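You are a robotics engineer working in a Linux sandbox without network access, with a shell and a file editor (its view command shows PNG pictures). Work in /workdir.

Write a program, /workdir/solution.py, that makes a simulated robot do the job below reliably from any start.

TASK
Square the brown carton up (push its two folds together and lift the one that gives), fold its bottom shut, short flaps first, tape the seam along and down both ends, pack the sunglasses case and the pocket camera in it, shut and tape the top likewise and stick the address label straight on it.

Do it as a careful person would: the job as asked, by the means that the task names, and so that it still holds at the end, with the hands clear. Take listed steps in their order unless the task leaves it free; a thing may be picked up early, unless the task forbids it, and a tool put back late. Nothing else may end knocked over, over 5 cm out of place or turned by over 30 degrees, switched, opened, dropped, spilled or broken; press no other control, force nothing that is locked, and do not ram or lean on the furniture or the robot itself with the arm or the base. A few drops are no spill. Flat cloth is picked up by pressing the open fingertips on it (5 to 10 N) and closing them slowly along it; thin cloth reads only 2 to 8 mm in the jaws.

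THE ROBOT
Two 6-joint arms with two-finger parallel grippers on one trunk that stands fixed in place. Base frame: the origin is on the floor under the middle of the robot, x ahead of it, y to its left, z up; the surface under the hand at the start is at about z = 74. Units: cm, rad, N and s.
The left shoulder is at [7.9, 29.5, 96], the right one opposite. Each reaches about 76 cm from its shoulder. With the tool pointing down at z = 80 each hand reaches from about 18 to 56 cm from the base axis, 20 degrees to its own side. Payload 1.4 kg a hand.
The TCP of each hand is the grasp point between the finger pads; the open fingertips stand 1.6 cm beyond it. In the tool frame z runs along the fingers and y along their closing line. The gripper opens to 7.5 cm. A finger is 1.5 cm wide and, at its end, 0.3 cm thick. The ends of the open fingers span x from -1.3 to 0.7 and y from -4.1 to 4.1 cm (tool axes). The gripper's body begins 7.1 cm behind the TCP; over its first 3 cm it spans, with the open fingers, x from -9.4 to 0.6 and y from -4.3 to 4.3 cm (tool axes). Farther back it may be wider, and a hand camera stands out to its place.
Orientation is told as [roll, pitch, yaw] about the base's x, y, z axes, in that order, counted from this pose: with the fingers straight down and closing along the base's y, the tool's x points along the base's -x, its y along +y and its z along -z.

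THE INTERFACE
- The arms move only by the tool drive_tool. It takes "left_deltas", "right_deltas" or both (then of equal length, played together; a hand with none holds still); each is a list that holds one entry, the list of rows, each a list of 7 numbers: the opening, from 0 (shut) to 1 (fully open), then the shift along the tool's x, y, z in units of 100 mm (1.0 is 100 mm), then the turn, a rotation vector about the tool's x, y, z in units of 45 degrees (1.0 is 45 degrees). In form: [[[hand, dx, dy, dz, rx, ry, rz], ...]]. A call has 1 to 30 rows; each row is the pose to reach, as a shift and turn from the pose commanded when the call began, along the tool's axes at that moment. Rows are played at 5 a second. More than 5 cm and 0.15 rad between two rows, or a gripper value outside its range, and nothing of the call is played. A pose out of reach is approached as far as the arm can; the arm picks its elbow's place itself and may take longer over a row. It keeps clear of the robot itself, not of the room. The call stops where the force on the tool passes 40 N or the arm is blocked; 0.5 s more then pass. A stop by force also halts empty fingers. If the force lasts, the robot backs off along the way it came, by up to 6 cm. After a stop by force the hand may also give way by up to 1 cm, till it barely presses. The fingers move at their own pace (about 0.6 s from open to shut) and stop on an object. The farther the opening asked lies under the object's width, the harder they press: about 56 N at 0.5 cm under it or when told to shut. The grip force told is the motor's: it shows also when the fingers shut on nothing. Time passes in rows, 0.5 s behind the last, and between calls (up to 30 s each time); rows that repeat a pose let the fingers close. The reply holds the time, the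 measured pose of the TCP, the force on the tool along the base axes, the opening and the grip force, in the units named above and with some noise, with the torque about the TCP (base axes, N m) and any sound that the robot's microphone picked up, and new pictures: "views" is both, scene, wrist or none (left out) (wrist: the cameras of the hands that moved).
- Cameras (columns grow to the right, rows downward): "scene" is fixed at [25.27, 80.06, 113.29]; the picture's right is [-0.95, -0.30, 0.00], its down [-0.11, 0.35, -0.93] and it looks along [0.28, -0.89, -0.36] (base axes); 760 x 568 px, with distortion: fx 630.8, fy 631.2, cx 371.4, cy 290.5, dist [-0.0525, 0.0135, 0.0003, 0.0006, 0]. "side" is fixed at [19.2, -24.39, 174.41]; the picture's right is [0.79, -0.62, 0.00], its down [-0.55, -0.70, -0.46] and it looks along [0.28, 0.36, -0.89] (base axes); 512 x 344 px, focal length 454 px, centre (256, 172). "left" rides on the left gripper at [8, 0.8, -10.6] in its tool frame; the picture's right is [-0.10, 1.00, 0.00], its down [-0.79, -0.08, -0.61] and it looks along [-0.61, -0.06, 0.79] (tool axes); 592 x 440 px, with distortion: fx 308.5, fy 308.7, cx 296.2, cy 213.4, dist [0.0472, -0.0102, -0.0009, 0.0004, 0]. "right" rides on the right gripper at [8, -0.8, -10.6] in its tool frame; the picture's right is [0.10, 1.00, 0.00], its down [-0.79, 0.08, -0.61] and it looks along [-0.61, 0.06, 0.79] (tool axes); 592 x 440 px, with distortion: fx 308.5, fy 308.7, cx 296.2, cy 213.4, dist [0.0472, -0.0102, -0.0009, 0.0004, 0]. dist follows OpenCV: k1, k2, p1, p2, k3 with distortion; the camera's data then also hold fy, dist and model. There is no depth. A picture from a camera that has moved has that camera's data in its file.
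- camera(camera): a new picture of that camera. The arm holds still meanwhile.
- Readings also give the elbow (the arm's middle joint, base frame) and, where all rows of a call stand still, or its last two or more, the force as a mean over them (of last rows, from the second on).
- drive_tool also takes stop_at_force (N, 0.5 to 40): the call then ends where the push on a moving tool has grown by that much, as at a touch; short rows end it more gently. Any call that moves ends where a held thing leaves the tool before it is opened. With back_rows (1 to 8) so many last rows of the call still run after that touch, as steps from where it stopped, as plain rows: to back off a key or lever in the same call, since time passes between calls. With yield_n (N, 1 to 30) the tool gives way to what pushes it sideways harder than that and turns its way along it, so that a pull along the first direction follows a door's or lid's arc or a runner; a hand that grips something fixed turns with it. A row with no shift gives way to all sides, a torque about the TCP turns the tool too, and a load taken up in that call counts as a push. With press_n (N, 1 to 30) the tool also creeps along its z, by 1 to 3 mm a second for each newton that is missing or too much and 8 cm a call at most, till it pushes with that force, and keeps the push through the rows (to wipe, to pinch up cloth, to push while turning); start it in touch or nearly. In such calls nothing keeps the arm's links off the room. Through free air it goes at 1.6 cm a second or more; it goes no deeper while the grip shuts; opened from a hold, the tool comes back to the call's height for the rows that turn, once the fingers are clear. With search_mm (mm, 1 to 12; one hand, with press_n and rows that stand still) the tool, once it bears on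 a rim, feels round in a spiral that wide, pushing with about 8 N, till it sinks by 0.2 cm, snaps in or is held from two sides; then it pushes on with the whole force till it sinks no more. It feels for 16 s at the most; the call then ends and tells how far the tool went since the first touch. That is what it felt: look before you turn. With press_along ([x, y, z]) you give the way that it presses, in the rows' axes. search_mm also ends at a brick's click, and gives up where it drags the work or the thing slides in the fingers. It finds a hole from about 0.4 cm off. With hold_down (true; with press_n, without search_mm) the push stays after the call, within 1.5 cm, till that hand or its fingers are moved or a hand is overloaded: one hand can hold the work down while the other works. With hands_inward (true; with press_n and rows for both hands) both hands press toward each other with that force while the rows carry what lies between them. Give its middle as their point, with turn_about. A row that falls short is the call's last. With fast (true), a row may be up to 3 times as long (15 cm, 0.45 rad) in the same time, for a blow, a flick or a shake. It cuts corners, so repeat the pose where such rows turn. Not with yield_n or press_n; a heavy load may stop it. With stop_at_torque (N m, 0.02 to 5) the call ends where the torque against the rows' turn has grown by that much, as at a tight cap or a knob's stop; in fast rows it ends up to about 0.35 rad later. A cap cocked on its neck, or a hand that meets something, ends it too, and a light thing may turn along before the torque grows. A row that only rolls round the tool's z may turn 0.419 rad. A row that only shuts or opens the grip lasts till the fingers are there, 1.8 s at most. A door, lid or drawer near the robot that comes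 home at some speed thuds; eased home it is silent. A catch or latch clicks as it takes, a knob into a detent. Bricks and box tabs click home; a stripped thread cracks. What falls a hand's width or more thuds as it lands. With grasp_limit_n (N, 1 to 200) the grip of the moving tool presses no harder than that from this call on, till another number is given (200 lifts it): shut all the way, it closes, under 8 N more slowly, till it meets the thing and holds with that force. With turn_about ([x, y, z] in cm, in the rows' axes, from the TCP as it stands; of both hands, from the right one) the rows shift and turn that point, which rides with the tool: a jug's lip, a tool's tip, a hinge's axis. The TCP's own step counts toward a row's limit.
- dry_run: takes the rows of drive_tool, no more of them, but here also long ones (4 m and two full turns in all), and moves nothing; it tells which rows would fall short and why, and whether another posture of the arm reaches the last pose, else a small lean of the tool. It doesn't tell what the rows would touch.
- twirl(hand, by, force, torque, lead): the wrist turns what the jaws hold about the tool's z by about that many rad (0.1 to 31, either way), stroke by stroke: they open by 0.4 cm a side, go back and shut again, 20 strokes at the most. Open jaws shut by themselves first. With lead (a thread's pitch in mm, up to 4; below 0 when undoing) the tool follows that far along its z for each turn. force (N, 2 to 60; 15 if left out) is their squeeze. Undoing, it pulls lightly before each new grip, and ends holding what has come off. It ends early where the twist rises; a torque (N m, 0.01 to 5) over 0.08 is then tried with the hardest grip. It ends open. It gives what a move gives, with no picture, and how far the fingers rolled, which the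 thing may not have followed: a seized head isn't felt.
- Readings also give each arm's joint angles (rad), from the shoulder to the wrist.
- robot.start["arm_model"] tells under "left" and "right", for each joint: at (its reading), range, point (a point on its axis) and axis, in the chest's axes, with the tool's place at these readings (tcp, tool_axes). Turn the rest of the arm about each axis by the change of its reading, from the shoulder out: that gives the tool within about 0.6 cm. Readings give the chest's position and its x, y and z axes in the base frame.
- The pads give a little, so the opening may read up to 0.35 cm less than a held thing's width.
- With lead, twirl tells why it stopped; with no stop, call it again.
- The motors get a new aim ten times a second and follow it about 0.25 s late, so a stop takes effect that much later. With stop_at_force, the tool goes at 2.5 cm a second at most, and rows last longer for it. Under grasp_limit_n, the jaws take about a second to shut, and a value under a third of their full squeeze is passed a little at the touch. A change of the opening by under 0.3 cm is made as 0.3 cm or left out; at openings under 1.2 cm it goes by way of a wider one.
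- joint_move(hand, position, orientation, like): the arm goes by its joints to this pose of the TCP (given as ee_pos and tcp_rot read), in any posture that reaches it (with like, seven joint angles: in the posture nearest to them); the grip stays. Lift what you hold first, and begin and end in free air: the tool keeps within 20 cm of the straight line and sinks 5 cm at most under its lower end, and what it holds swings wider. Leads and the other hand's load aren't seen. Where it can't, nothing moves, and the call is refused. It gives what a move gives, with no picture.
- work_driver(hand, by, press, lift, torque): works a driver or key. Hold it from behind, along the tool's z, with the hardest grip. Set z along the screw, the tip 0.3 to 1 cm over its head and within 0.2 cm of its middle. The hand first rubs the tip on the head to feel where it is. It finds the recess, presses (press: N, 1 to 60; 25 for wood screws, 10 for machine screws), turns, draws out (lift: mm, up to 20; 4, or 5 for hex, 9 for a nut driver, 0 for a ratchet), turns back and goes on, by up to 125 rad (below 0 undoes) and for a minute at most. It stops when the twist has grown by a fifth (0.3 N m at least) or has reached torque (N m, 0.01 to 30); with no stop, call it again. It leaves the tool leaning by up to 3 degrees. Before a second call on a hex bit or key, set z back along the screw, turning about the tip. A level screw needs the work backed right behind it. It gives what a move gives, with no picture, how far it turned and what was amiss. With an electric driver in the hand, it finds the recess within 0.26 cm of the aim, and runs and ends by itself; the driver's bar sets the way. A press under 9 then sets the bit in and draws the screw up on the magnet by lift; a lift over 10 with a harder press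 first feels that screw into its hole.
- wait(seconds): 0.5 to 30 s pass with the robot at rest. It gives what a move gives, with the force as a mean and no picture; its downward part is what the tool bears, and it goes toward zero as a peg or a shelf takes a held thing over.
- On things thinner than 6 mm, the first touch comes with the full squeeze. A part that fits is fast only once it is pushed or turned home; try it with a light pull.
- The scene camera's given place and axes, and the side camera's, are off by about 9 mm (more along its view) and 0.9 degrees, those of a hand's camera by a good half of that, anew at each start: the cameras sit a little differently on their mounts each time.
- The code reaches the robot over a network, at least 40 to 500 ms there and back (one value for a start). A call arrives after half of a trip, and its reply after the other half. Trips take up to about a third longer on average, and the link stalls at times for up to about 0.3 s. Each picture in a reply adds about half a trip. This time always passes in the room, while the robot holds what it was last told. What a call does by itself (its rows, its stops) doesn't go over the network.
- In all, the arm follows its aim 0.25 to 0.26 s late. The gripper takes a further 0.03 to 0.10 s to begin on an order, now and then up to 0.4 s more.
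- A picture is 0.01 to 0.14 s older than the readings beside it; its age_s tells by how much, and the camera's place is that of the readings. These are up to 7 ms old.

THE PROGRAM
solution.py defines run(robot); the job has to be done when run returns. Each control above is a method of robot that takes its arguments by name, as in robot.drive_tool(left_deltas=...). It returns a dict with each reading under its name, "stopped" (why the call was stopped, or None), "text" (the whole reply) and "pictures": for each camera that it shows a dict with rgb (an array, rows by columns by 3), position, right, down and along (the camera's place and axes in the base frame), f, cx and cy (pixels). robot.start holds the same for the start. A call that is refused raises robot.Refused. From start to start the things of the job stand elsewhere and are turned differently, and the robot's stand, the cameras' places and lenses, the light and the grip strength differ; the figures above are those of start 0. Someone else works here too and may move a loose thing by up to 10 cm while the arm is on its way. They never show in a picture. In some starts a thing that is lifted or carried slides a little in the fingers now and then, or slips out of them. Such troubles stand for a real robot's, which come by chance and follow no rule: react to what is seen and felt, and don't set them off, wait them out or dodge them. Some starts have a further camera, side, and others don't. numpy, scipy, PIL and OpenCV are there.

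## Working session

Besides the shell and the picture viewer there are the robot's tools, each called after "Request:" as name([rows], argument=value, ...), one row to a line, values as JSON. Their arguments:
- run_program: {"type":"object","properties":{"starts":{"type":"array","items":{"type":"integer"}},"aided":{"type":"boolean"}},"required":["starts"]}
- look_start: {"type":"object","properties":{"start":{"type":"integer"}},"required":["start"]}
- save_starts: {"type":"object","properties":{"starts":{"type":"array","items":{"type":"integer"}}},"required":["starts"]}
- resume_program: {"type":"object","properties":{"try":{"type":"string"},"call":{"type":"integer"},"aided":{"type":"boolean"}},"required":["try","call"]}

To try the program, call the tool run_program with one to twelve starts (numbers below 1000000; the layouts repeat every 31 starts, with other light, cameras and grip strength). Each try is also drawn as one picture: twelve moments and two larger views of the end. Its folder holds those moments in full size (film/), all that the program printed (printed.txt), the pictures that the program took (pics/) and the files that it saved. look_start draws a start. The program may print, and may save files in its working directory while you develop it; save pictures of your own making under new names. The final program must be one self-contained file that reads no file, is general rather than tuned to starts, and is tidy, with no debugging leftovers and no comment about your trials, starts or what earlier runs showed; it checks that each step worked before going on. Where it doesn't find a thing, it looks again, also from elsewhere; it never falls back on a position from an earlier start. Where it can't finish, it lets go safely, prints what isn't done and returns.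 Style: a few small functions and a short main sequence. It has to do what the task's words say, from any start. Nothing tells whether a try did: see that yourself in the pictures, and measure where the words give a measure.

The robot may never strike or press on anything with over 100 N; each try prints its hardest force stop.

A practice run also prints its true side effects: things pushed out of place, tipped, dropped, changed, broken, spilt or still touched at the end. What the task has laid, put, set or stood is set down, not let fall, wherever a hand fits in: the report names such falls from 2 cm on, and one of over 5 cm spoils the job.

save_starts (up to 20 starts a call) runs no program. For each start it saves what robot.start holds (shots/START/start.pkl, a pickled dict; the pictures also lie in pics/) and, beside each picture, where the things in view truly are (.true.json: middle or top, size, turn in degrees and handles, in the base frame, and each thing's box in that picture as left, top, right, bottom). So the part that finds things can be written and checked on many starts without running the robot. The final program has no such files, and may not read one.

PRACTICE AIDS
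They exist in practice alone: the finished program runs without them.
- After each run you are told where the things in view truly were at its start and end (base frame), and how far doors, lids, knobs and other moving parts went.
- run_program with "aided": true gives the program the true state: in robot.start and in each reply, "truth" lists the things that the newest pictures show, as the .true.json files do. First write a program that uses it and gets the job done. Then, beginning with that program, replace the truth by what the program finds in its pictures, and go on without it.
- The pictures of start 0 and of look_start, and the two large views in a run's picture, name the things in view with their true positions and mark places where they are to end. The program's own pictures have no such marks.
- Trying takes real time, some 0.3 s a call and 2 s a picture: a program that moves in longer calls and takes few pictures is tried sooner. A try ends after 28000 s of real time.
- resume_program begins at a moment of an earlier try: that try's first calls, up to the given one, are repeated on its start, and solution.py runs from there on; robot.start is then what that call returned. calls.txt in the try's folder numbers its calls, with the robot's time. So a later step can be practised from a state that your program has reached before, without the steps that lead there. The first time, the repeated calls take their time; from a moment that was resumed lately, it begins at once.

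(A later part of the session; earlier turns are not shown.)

View /workdir/tmp/m.png

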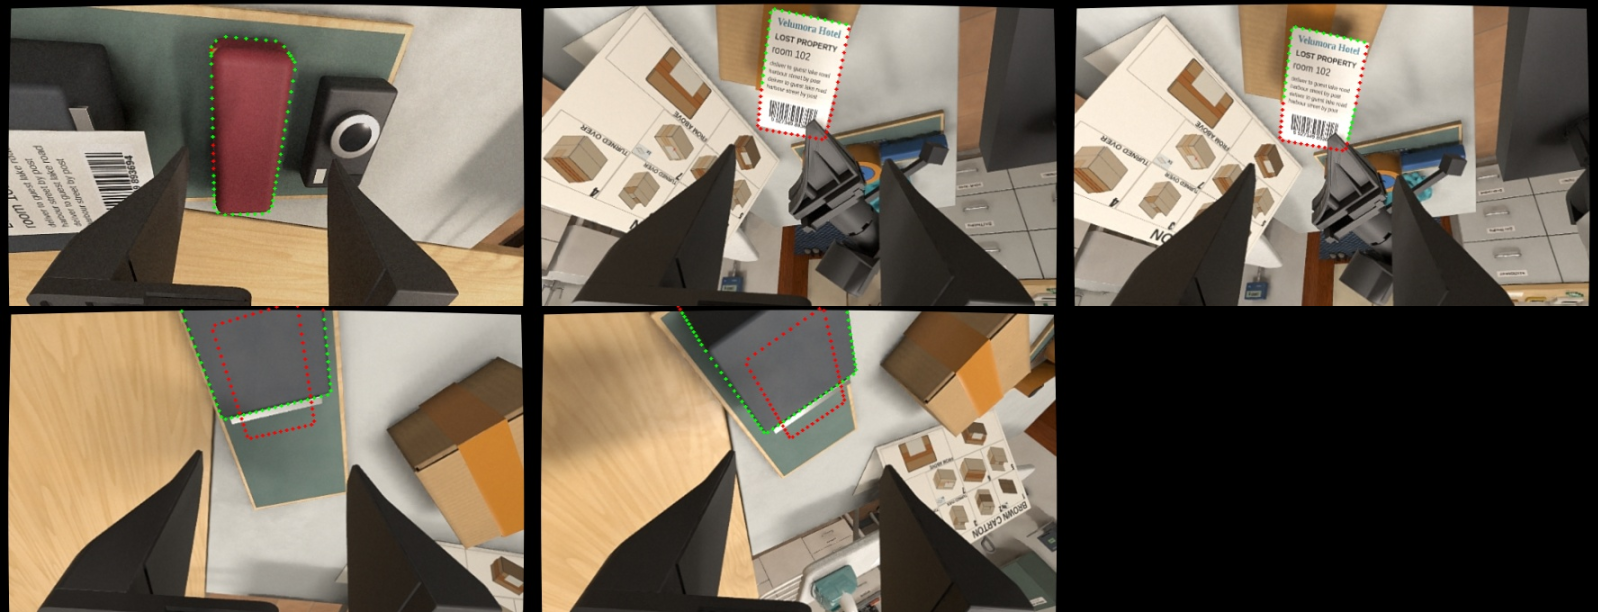

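```bash
cd /workdir && wc -l src/*.py && cat src/f_label.py && cat src/e_packing.py
```

```text
  442 src/a_core.py
   14 src/b0_things.py
  174 src/b1_sight.py
   88 src/b2_models.py
  242 src/b3_job.py
  462 src/c_steps.py
  210 src/d_taping.py
  203 src/e_packing.py
  191 src/f_label.py
   59 src/g_main.py
 2085 total


# ---------------------------------------------------------------- the label

OFF_SEAM = 2.3    # from the seam to the label's middle


class Pinch(NamedTuple):
    """How the jaws hold the label's end: turned from end-on toward a side, and sloping along it and across it."""
    turned: float
    roll: float
    pitch: float
    twist: float

    @property
    def point(self):
        return vec(-4.4 - 0.55 * sind(self.turned) ** 2, -2 * sind(self.turned), 0)

    def way(self, label):
        return Way(label.at(*self.point) + 0.1 * Z, label.R @ turn(Y, self.pitch) @ tool(self.turned, 90 - self.twist, self.roll), 0)

    def reaching(self, label):
        """The open jaws before the label, and round its end."""
        way = self.way(label).shifted(-0.3 * Z).jaws(3.2)
        return way.shifted(-3.5 * way.R[:, 2] * (1, 1, 0)), way

    def hanging(self, way):
        """The label as it hangs from the jaws."""
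        R = way.R @ tool(self.turned, 90, self.roll).T
        return Frame(way.p + R @ (BENDS_AT * X - self.point), R @ turn(Y, SAG)).moved(-BENDS_AT)

    def resting_on(self, label):
        """The shut jaws, as high as their slope lifts the end of a label that lies flat."""
        way = self.way(label)
        held = self.hanging(way)
        return way.shifted((label.p[2] - min(held.at(BENDS_AT, y)[2] for y in (-LABEL_WIDTH / 2, LABEL_WIDTH / 2))) * Z)


def pinches_in_reach(job, label):
    """The hands and pinches that get at the label on its feeder, those first that bend it least, and how easily they do."""
    def ease(hand, pinch):
        before, way = pinch.reaching(label)
        reach = min(hand.joints(w)[1] for w in (before, way, way.shifted(3 * Z))) / 6
        return min(reach, clearance(hand.balls(way), job.blocks("label")) / 0.3, clearance(hand.balls(before), [DECK, TABLE_TOP]))

    def awkwardness(option):
        hand, pinch = option
        return np.degrees(np.arccos(abs(pinch.way(label).R[2, 1]))) + abs(pinch.turned) / 2 + 20 * (hand.side > 0)
    pinches = itertools.starmap(Pinch, itertools.product(np.linspace(-105, 105, 29), (-90, 90), (15, 25), (0, 8, 16)))
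    options = [(*option, ease(*option)) for option in sorted(itertools.product(job.rig.hands, pinches), key=awkwardness)]
    enough = min(0.5, max(option[2] for option in options))
    return [option for option in options if option[2] >= enough]


def label_plan(pinches, label, box):
    """The hand and pinch to take the label with, its goal on the carton, the pinch there, and how easy all that is."""
    carton = [(box.moved(z=-HIGH / 2 - 0.3), CARTON)]

    @functools.cache
    def laying(hand, turned, roll):
        def ease(goal, pinch):
            way = pinch.resting_on(goal)
            return min(hand.joints(way.shifted(8 * Z))[1] / 8, hand.ease([way], carton) / 0.7, 1.5 - pinch.twist / 40)
        goals = [Frame(box.at(x, 0, 0.45), box.R @ turn(Z, -90 * hand.side)) for x in (OFF_SEAM, -OFF_SEAM)]
        option = easiest([(goal, Pinch(turned, roll, pitch, twist)) for twist in (0, 10, 20, 30) for pitch in (25, 35, 15) for goal in goals], ease)
        return *option, ease(*option)

    def ease(hand, pinch, at_feeder):
        arm = np.vstack([part(way) for way in pinch.reaching(label) for part in (hand.balls, hand.forearm)])
        return min(at_feeder, clearance(arm, carton) / 1.5, laying(hand, *pinch[:2])[2])
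    hand, pinch, at_feeder = easiest(pinches, ease)
    return hand, pinch, *laying(hand, *pinch[:2])[:2], ease(hand, pinch, at_feeder)


def make_way_for_label(job):
    """Slide the carton aside if it stands in the way of the arm that has to fetch the label."""
    box, pinches = job.find_upright(), pinches_in_reach(job, job.feeder)

    def ease(place):
        if place is not box and not (job.is_free(place.moved(z=TABLE - place.p[2]), 10, 2.5) and place.p[0] < job.leaflet.p[0] - 18):
            return -100
        return label_plan(pinches, job.feeder, place)[-1] / (0.6 if place is box else 1)
    shifts = sorted(itertools.product((0, 3, 6, 9), range(0, 25, 4), (0, 20, 40)), key=lambda shift: norm(vec(*shift) / (1, 1, 4)))
    place, = easiest([(box,)] + [(Frame(box.p + (dx, dy, 0), box.R).turned(angle),) for dx, dy, angle in shifts[1:]], ease)
    job.note("way", place.p - box.p, place.yaw, ease(place))
    if place is not box:
        slide_carton(job, place)


def take_label(job, hand, pinch, label):
    before, way = pinch.reaching(label)
    approach(job, {hand: before}, 96)
    hand.settle(before)
    job.snap(hand.name)
    hand.move(way, step=1, hold=1, steer=0.5)
    job.note("at label", job.lab())
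    shut = pinch.resting_on(label)
    hand.move(shut.jaws(0), step=0.5, hold=4, grasp_limit_n=20)
    job.note("pinched", job.lab())
    hand.move(shut.shifted(3 * Z), above(hand, shut, 99), step=1.5)
    job.note("lifted", job.lab())


def facing_way(hand, thing, clear_of):
    """A pose whose camera looks at a flat thing as squarely as the arm allows."""
    way = functools.partial(viewing_way, thing.p)

    def ease(*option):
        return min(hand.ease([way(*option)]), gap_between(hand.balls(way(*option)), clear_of) / 5, way(*option).p[2] - 96)
    options = itertools.product(range(0, 360, 20), (30, 42, 54), (36, 30))
    return way(*easiest(sorted(options, key=lambda option: tool(*option[:2])[:, 2] @ thing.R[:, 2]), ease))


def lay_label(job, hand, pinch, goal):
    """Line the hanging label up by the other hand's camera, set its far end down, and lower the rest."""
    hover = pinch.way(goal)
    hover = hover.shifted((goal.p[2] + 3 - corners_of(label_parts(pinch.hanging(hover)))[:, 2].min()) * Z)
    job.rig.travel({hand: above(hand, hover, 99)})
    hand.settle(hover)
    job.rig.travel({hand.other: facing_way(hand.other, pinch.hanging(hover), hand.balls(hover))})
    label = job.find_hanging_label(hand.other, pinch.hanging(hover))
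    lies_at = heading(label.R @ turn(Y, -SAG) @ X) + max(0, pinch.turned) / 17    # as its held end does, but for a swing about the pinched corner
    straighten = turn(Z, goal.yaw - lies_at)
    from_bend = straighten @ (hover.p - label.at(BENDS_AT)) + LABEL_WIDTH / 2 * abs(label.R[2, 1]) * Z
    ways = [Way(goal.at(LABEL_LENGTH / 2) + (BENDS_AT - LABEL_LENGTH / 2) * goal.R @ turn(Y, slope) @ X + from_bend, straighten @ hover.R)
            for slope in np.linspace(pinch.pitch + SAG, 1, 5)]
    job.note("hanging", job.lab(), heading(straighten[:, 0]))
    hand.settle(ways[0].shifted(2 * Z))
    job.label = goal
    for way in ways:
        hand.move(way, step=1, hold=1, steer=0.5)
        job.note("lay", job.lab())


def dab(hand, way):
    hand.move(way.shifted(2 * Z), hold=1, steer=0.8)
    hand.move(way.pushing(-7 * Z), step=1, hold=3)


def dabbing_ways(hand, point):
    outward = heading(point - shoulder(hand.side))
    return [(hand, Way(point, tool(outward + aside, lean), 0)) for lean in (20, 35, 50) for aside in (0, 30, -30, 60, -60)]


def let_go_of_label(job, holder, goal):
    """Pin the label's far end with the other hand, and take the jaws off it."""
    point = goal.at(3.8) + 2 * holder.way.R[:, 2] @ goal.R[:, 1] * goal.R[:, 1]
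    leaving = holder.way.shifted(-3 * unit(holder.way.R[:, 2] * (1, 1, 0))).jaws(1.2)
    away = [(above(holder, leaving.shifted(-share * (4 * leaving.R[:, 2] + 5 * goal.R[:, 0])), 97),) for share in (1, 0.5, 0)]

    def ease(hand, way):
        return min(gap_between(hand.balls(way), holder.balls(holder.way)) / 3, hand.ease([way, way.shifted(4 * Z)]))
    hand, way = easiest(dabbing_ways(holder.other, point), ease)
    job.rig.travel({hand: above(hand, way.shifted(-8 * way.R[:, 2]), 96)})
    dab(hand, way)
    job.note("pressed", job.lab())
    holder.set_jaws(1.2)
    holder.move(leaving, step=0.7, hold=1)
    job.note("let go", job.lab())
    holder.move(*easiest(away, lambda way: holder.ease([way])))
    job.rig.travel({holder: rest_way(holder, 15)})
    holder.aside = True
    hand.move(way.shifted(2 * Z))
    withdraw(job, hand)


def place_label(job):
    if job.label is None:
        label, box = job.find_loose("label"), job.find_upright()
        hand, taking, goal, laying, _ = label_plan(pinches_in_reach(job, label), label, box)
        job.note("plan", hand.name, *taking, _, *laying[2:], round(box.local(goal.p)[0]))
        take_label(job, hand, taking, label)
        lay_label(job, hand, laying, goal)
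        let_go_of_label(job, hand, goal)


def press_label(job):
    """Press the label on all over, and see that it sits straight."""
    points = [job.label.at(along, across) for along, across in itertools.product((3.8, 0, -3.8), (-2.2, 2.2))]
    options = [option for hand in job.rig.hands for option in dabbing_ways(hand, job.label.p)]
    hand, way = easiest(sorted(options, key=lambda option: option[1].R[2, 2].round(2)),
                        lambda hand, way: hand.ease([way._replace(p=point + 2 * Z) for point in points]))
    approach(job, {hand: way._replace(p=points[0] + 2 * Z)}, 96)
    for point in points:
        dab(hand, way._replace(p=point))
        hand.move(way._replace(p=point + 2 * Z))
    job.note("dabbed", job.lab())
    withdraw(job, hand)
    box = job.find_upright()
    job.label = job.find("label", label_parts, job.label, job.rig.hands, span=4)[0]
    expect(abs(wrap(job.label.yaw - box.yaw, 90)) < 10 and norm(job.label.p - box.p) < 5, "the label does not sit straight on the carton")


# ---------------------------------------------------------------- packing

PACKING_TILT = -13    # lifts the hand's camera clear of the short flap
GRIP_HEIGHT = 0.9    # of the fingertips over the item's underside


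def item_grip(job, name, item, blocks):
    """A deep, square grip across an item, near to the hand's tilt in the carton, and how easily the hand gets there."""
    hand = job.rig.right

    def way(flip, lean, sideways, along, higher):
        R = item.R @ turn(Y, sideways) @ tool(flip, lean)
        height = GRIP_HEIGHT + higher - SIZES[name][2] / 2 + abs(sideways) / 25
        return Way(item.at(0, -along * sind(flip) * SIZES[name][1], height) + abs(sideways) / 50 * R[:, 2], R, WIDE)

    def ease(flip, lean, sideways, along, higher):
        grip = way(flip, lean, sideways, along, higher)
        reach = hand.joints(grip.shifted(3 * Z))[1] / 3
        if reach < 0:
            return reach - 10
        balls = hand.balls(grip)
        room = clearance(np.vstack([balls + (0, 0, up, 0) for up in (0.3, 2, 4, 6)]), blocks)
        return min(reach, room / 0.5, 1.5 - abs(sideways) / 16 - higher)
    options = itertools.product((90, -90), (PACKING_TILT, -5, 3), (0, -8, 8, -16, 16), (0.1, 0.22, 0.05), (0, 0.4))
    option = easiest(sorted(options, key=lambda option: 2 * option[1] + abs(option[2])), ease)
    return way(*option), ease(*option)


def handy_place(job, name, blocks):
    """The nearest place that an item can be slid to, and gripped at."""
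    item, half = job.loose[name], SIZES[name] / 2 - 0.5
    rim = np.vstack([beads(item.at(x, -half[1]), item.at(x, half[1]), 0.5, 6) for x in (-half[0], half[0])])

    def overhang(shift):
        return max(abs(job.tray.local(item.p + shift)[:2]) - TRAY[:2]) if item.p[2] - half[2] > TRAY_TOP else -10

    def ease(shift):
        room = min(clearance(rim + np.r_[share * shift, 0], blocks) for share in (0.3, 0.6, 1))
        if room < min(1, clearance(rim, blocks)) or overhang(shift) > max(-2, overhang(ZERO)):
            return -100
        return item_grip(job, name, Frame(item.p + shift, item.R), blocks)[1] / (1 if shift.any() else 0.6)
    shifts = [item.R @ (x, y, 0) for x, y in itertools.product(np.arange(-15, 16, 2.5), (0, -3, 3, -6, 6, -9, 9))]
    return Frame(item.p + easiest([(shift,) for shift in sorted(shifts, key=norm)], ease)[0], item.R)


def slide_item(job, name, place, blocks):
    """Press the fingertips on an item, behind its middle so that it does not tip, and draw it along as far as they stay on it."""
    hand, item = job.rig.right, job.loose[name]
    forward = unit(place.p - item.p)
    points = np.linspace(item.p - 0.5 * forward, place.p + 0.3 * forward, int(norm(place.p - item.p) / 3) + 2) + (SIZES[name][2] / 2 - 0.3) * Z

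    def path(aside, roll):
        tools = [tool(heading(item.p - shoulder(hand.side)) + aside, lean, roll) for lean in range(10, 56, 5)]
        ways = [easiest([(Way(p, R, 0),) for R in tools], lambda way: hand.ease([way.shifted(-Z)], blocks))[0] for p in points]
        return [ways[0].shifted(1.5 * Z - back * ways[0].R[:, 2]) for back in (7, 1)] + ways
    over, near, *ways = path(*easiest(itertools.product((0, 15, -15, 30, -30), (0, -90, 90)), lambda *option: hand.ease(path(*option), blocks)))
    job.note("slide", name, item.local(place.p), hand.ease([over, near, *ways], blocks), ways[0].R[:, 2], ways[0].R[:, 0], ways[-1].R[:, 2])
    approach(job, {hand: over}, 98)
    hand.settle(near)
    hand.settle(ways[0].shifted(0.4 * Z), step=1)
    for way in [ways[0].shifted(-0.6 * Z), ways[0].pushing(-9 * Z), *(way.pushing(3 * forward - 9 * Z) for way in ways[1:])]:
        hand.move(way, step=1, hold=1)
        job.note("slid", job.where(name))
        if norm(hand.miss(firmly=True)) > 2:
            break
    hand.back_off(5 * Z - 3 * hand.R[:, 2])
    withdraw(job, hand)


def with_flaps_up(box):
    return box.moved(z=(FLAP - HIGH) / 2), CARTON + (1, 1, FLAP / 2 + 0.5)


def in_carton(box, x, height, lean, grip=0.0):
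    """The fingertips over the carton's floor, with the wrist leaning back from the far wall."""
    return Way(box.at(x, 2, BOARD + height - HIGH), box.R @ turn(Y, -lean) @ tool(-90, PACKING_TILT), grip)


def packing_spot(job):
    """The free place nearest to the work spot where the right hand gets at the items and fits down into the carton."""
    hand = job.rig.right
    grips = [item_grip(job, name, handy_place(job, name, blocks), blocks)[0]
             for name, blocks in (("case", job.blocks("case")), ("camera", job.blocks("case", "camera")))]

    def ease(spot):
        if not job.is_free(spot, 4.5, 1.5):
            return -100
        box = spot.moved(z=HIGH + BOARD)
        ways = [in_carton(box, *way) for way in ((0.5, 1.5, 9), (0.5, 8, 8), (3.3, 1, 15), (5, 5.5, 18), (-1.2, 2.5, 6))]
        return min(*(hand.joints(way)[1] / 4 for way in ways), *(max(0.7, clearance(hand.balls(grip), [with_flaps_up(box)]) / 0.5) for grip in grips))
    shifts = sorted(itertools.product((2, 0, -2, -4, -6), range(10, -12, -2), (25, 35, 45, 55)), key=lambda shift: norm((shift - vec(0, 0, 35)) / (1, 1, 4)))
    spot, = easiest([(level(*job.spot.at(dx, dy), yaw),) for dx, dy, yaw in shifts], ease)
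    job.note("spot", spot.p - job.spot.p, spot.yaw, ease(spot))
    return spot


def grip_item(job, name):
    """Take an item in the jaws, first sliding it to where it can be gripped. Tells the grip."""
    hand, blocks = job.rig.right, [*job.blocks(name), with_flaps_up(job.carton)]
    for slides_left in (3, 2, 1, 0):
        item, place = job.find_loose(name), handy_place(job, name, blocks)
        if place.near(item, 1, 1) or not slides_left:
            break
        slide_item(job, name, place, blocks)
        job.loose[name] = place
    grip, ease = item_grip(job, name, item, blocks)
    job.note("grip", name, ease, item.local(grip.p), item.R.T @ grip.R[:, 2])
    expect(ease > -0.5, f"the hand does not get at the {name}")
    approach(job, {hand: above(hand, grip, grip.p[2] + 8)}, 98)
    grip = grip.shifted(job.last_look(hand, name, item).p - item.p)
    hand.settle(grip.shifted(3.5 * Z))
    for up in (1.3, 0):
        hand.move(grip.shifted(up * Z), step=1.2, hold=1, steer=0.3)
        job.note("round", job.where(name))
        expect(norm(hand.miss()) < 1.2, f"the fingers did not get round the {name}")
    hand.set_jaws(0, grasp_limit_n=30)
    job.note("gripped", job.where(name))
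    expect(hand.holds(SIZES[name][0], 0.6) or hand.holds(SIZES[name][2], 1.1), f"the {name} is not in the jaws")
    return grip.jaws(0)


def way_into_carton(hand, box):
    return [*(above(hand, in_carton(box, 0.5, 10, 8), TABLE + HIGH + up) for up in (FLAP + 7, 4)), in_carton(box, 0.7, 8, 8)]


def lower_item(job, name, x, lean):
    """Bring an item down to the carton's floor, holding it so lightly at the end that it lies down level."""
    hand, (over, *ways) = job.rig.right, way_into_carton(job.rig.right, job.carton)
    job.rig.travel({hand: over})
    hand.settle(over)
    job.note("over")
    for way, squeeze in zip(ways + [in_carton(job.carton, x, GRIP_HEIGHT + up, lean) for up in (4.4, 1.4, 0.2)], (30, 30, 30, 30, 7)):
        hand.move(way, step=1.2, hold=2, steer=0.3, grasp_limit_n=squeeze)
        job.note("down", job.where(name))
        expect(hand.miss()[2] > -2.2, f"the {name} did not go down into the carton")


def leave_carton(job):
    hand = job.rig.right
    hand.move(*(way.jaws(None) for way in way_into_carton(hand, job.carton)[::-1] if way.p[2] > hand.p[2] - 1), step=2)


def lay_back(job, grip):
    hand = job.rig.right
    job.rig.travel({hand: above(hand, grip, 98)})
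    hand.move(above(hand, grip, grip.p[2] + 8), grip.shifted(3 * Z), grip, step=2, hold=1)


def fallen(job, name, grip):
    """Where to look for an item that has slipped out of the jaws."""
    hand = job.rig.right
    return job.resting_at(name, level(*hand.p, job.loose[name].yaw + heading(hand.R[:, 1]) - heading(grip.R[:, 1])))


def pack(job, name, x, lean):
    """Set an item down on the carton's floor. If it does not get there, lay it back."""
    hand, box = job.rig.right, job.find_upright()
    grip, width = grip_item(job, name), hand.opening
    try:
        hand.move(grip.shifted(3 * Z), above(hand, grip, grip.p[2] + 8), above(hand, grip, 98), step=2.5)
        lower_item(job, name, x, lean)
    except Trouble:
        over_carton = (abs(box.local(hand.p)) < CARTON)[:2].all()
        if hand.holds(width, 1):
            if over_carton:
                leave_carton(job)
            lay_back(job, grip)
            raise
        if not over_carton:
            job.loose[name] = fallen(job, name, grip)
            raise
    hand.set_jaws(min(width, SIZES[name][0]) + 0.7)
    del job.loose[name]
    job.note("released", job.where(name))
    hand.move(in_carton(box, x, max(5.5, hand.p[2] - TABLE), lean, None), step=2)
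    hand.set_jaws(2, grasp_limit_n=FULL_GRIP)
    leave_carton(job)
    withdraw(job, hand)


def pack_case(job):
    if "case" in job.loose:
        pack(job, "case", 0.5, 10)


def draw_case_aside(job):
    """Draw the case to the near wall, to make room for the camera."""
    hand, box = job.rig.right, job.find_upright()
    over, *ways = way_into_carton(hand, box)
    approach(job, {hand: over}, 98)
    places = ((1.5, 5.5, 10), (4.8, 5.5, 20), (4.8, 2.5, 20), (-1.2, 2.5, 6), (-0.5, 5.5, 6))
    hand.move(*ways, *(in_carton(box, *place) for place in places), step=1.2)
    job.note("slid", job.where("case"))
    leave_carton(job)
    withdraw(job, hand)


def pack_camera(job):
    if "camera" in job.loose:
        draw_case_aside(job)
        pack(job, "camera", 3.3, 17)
```

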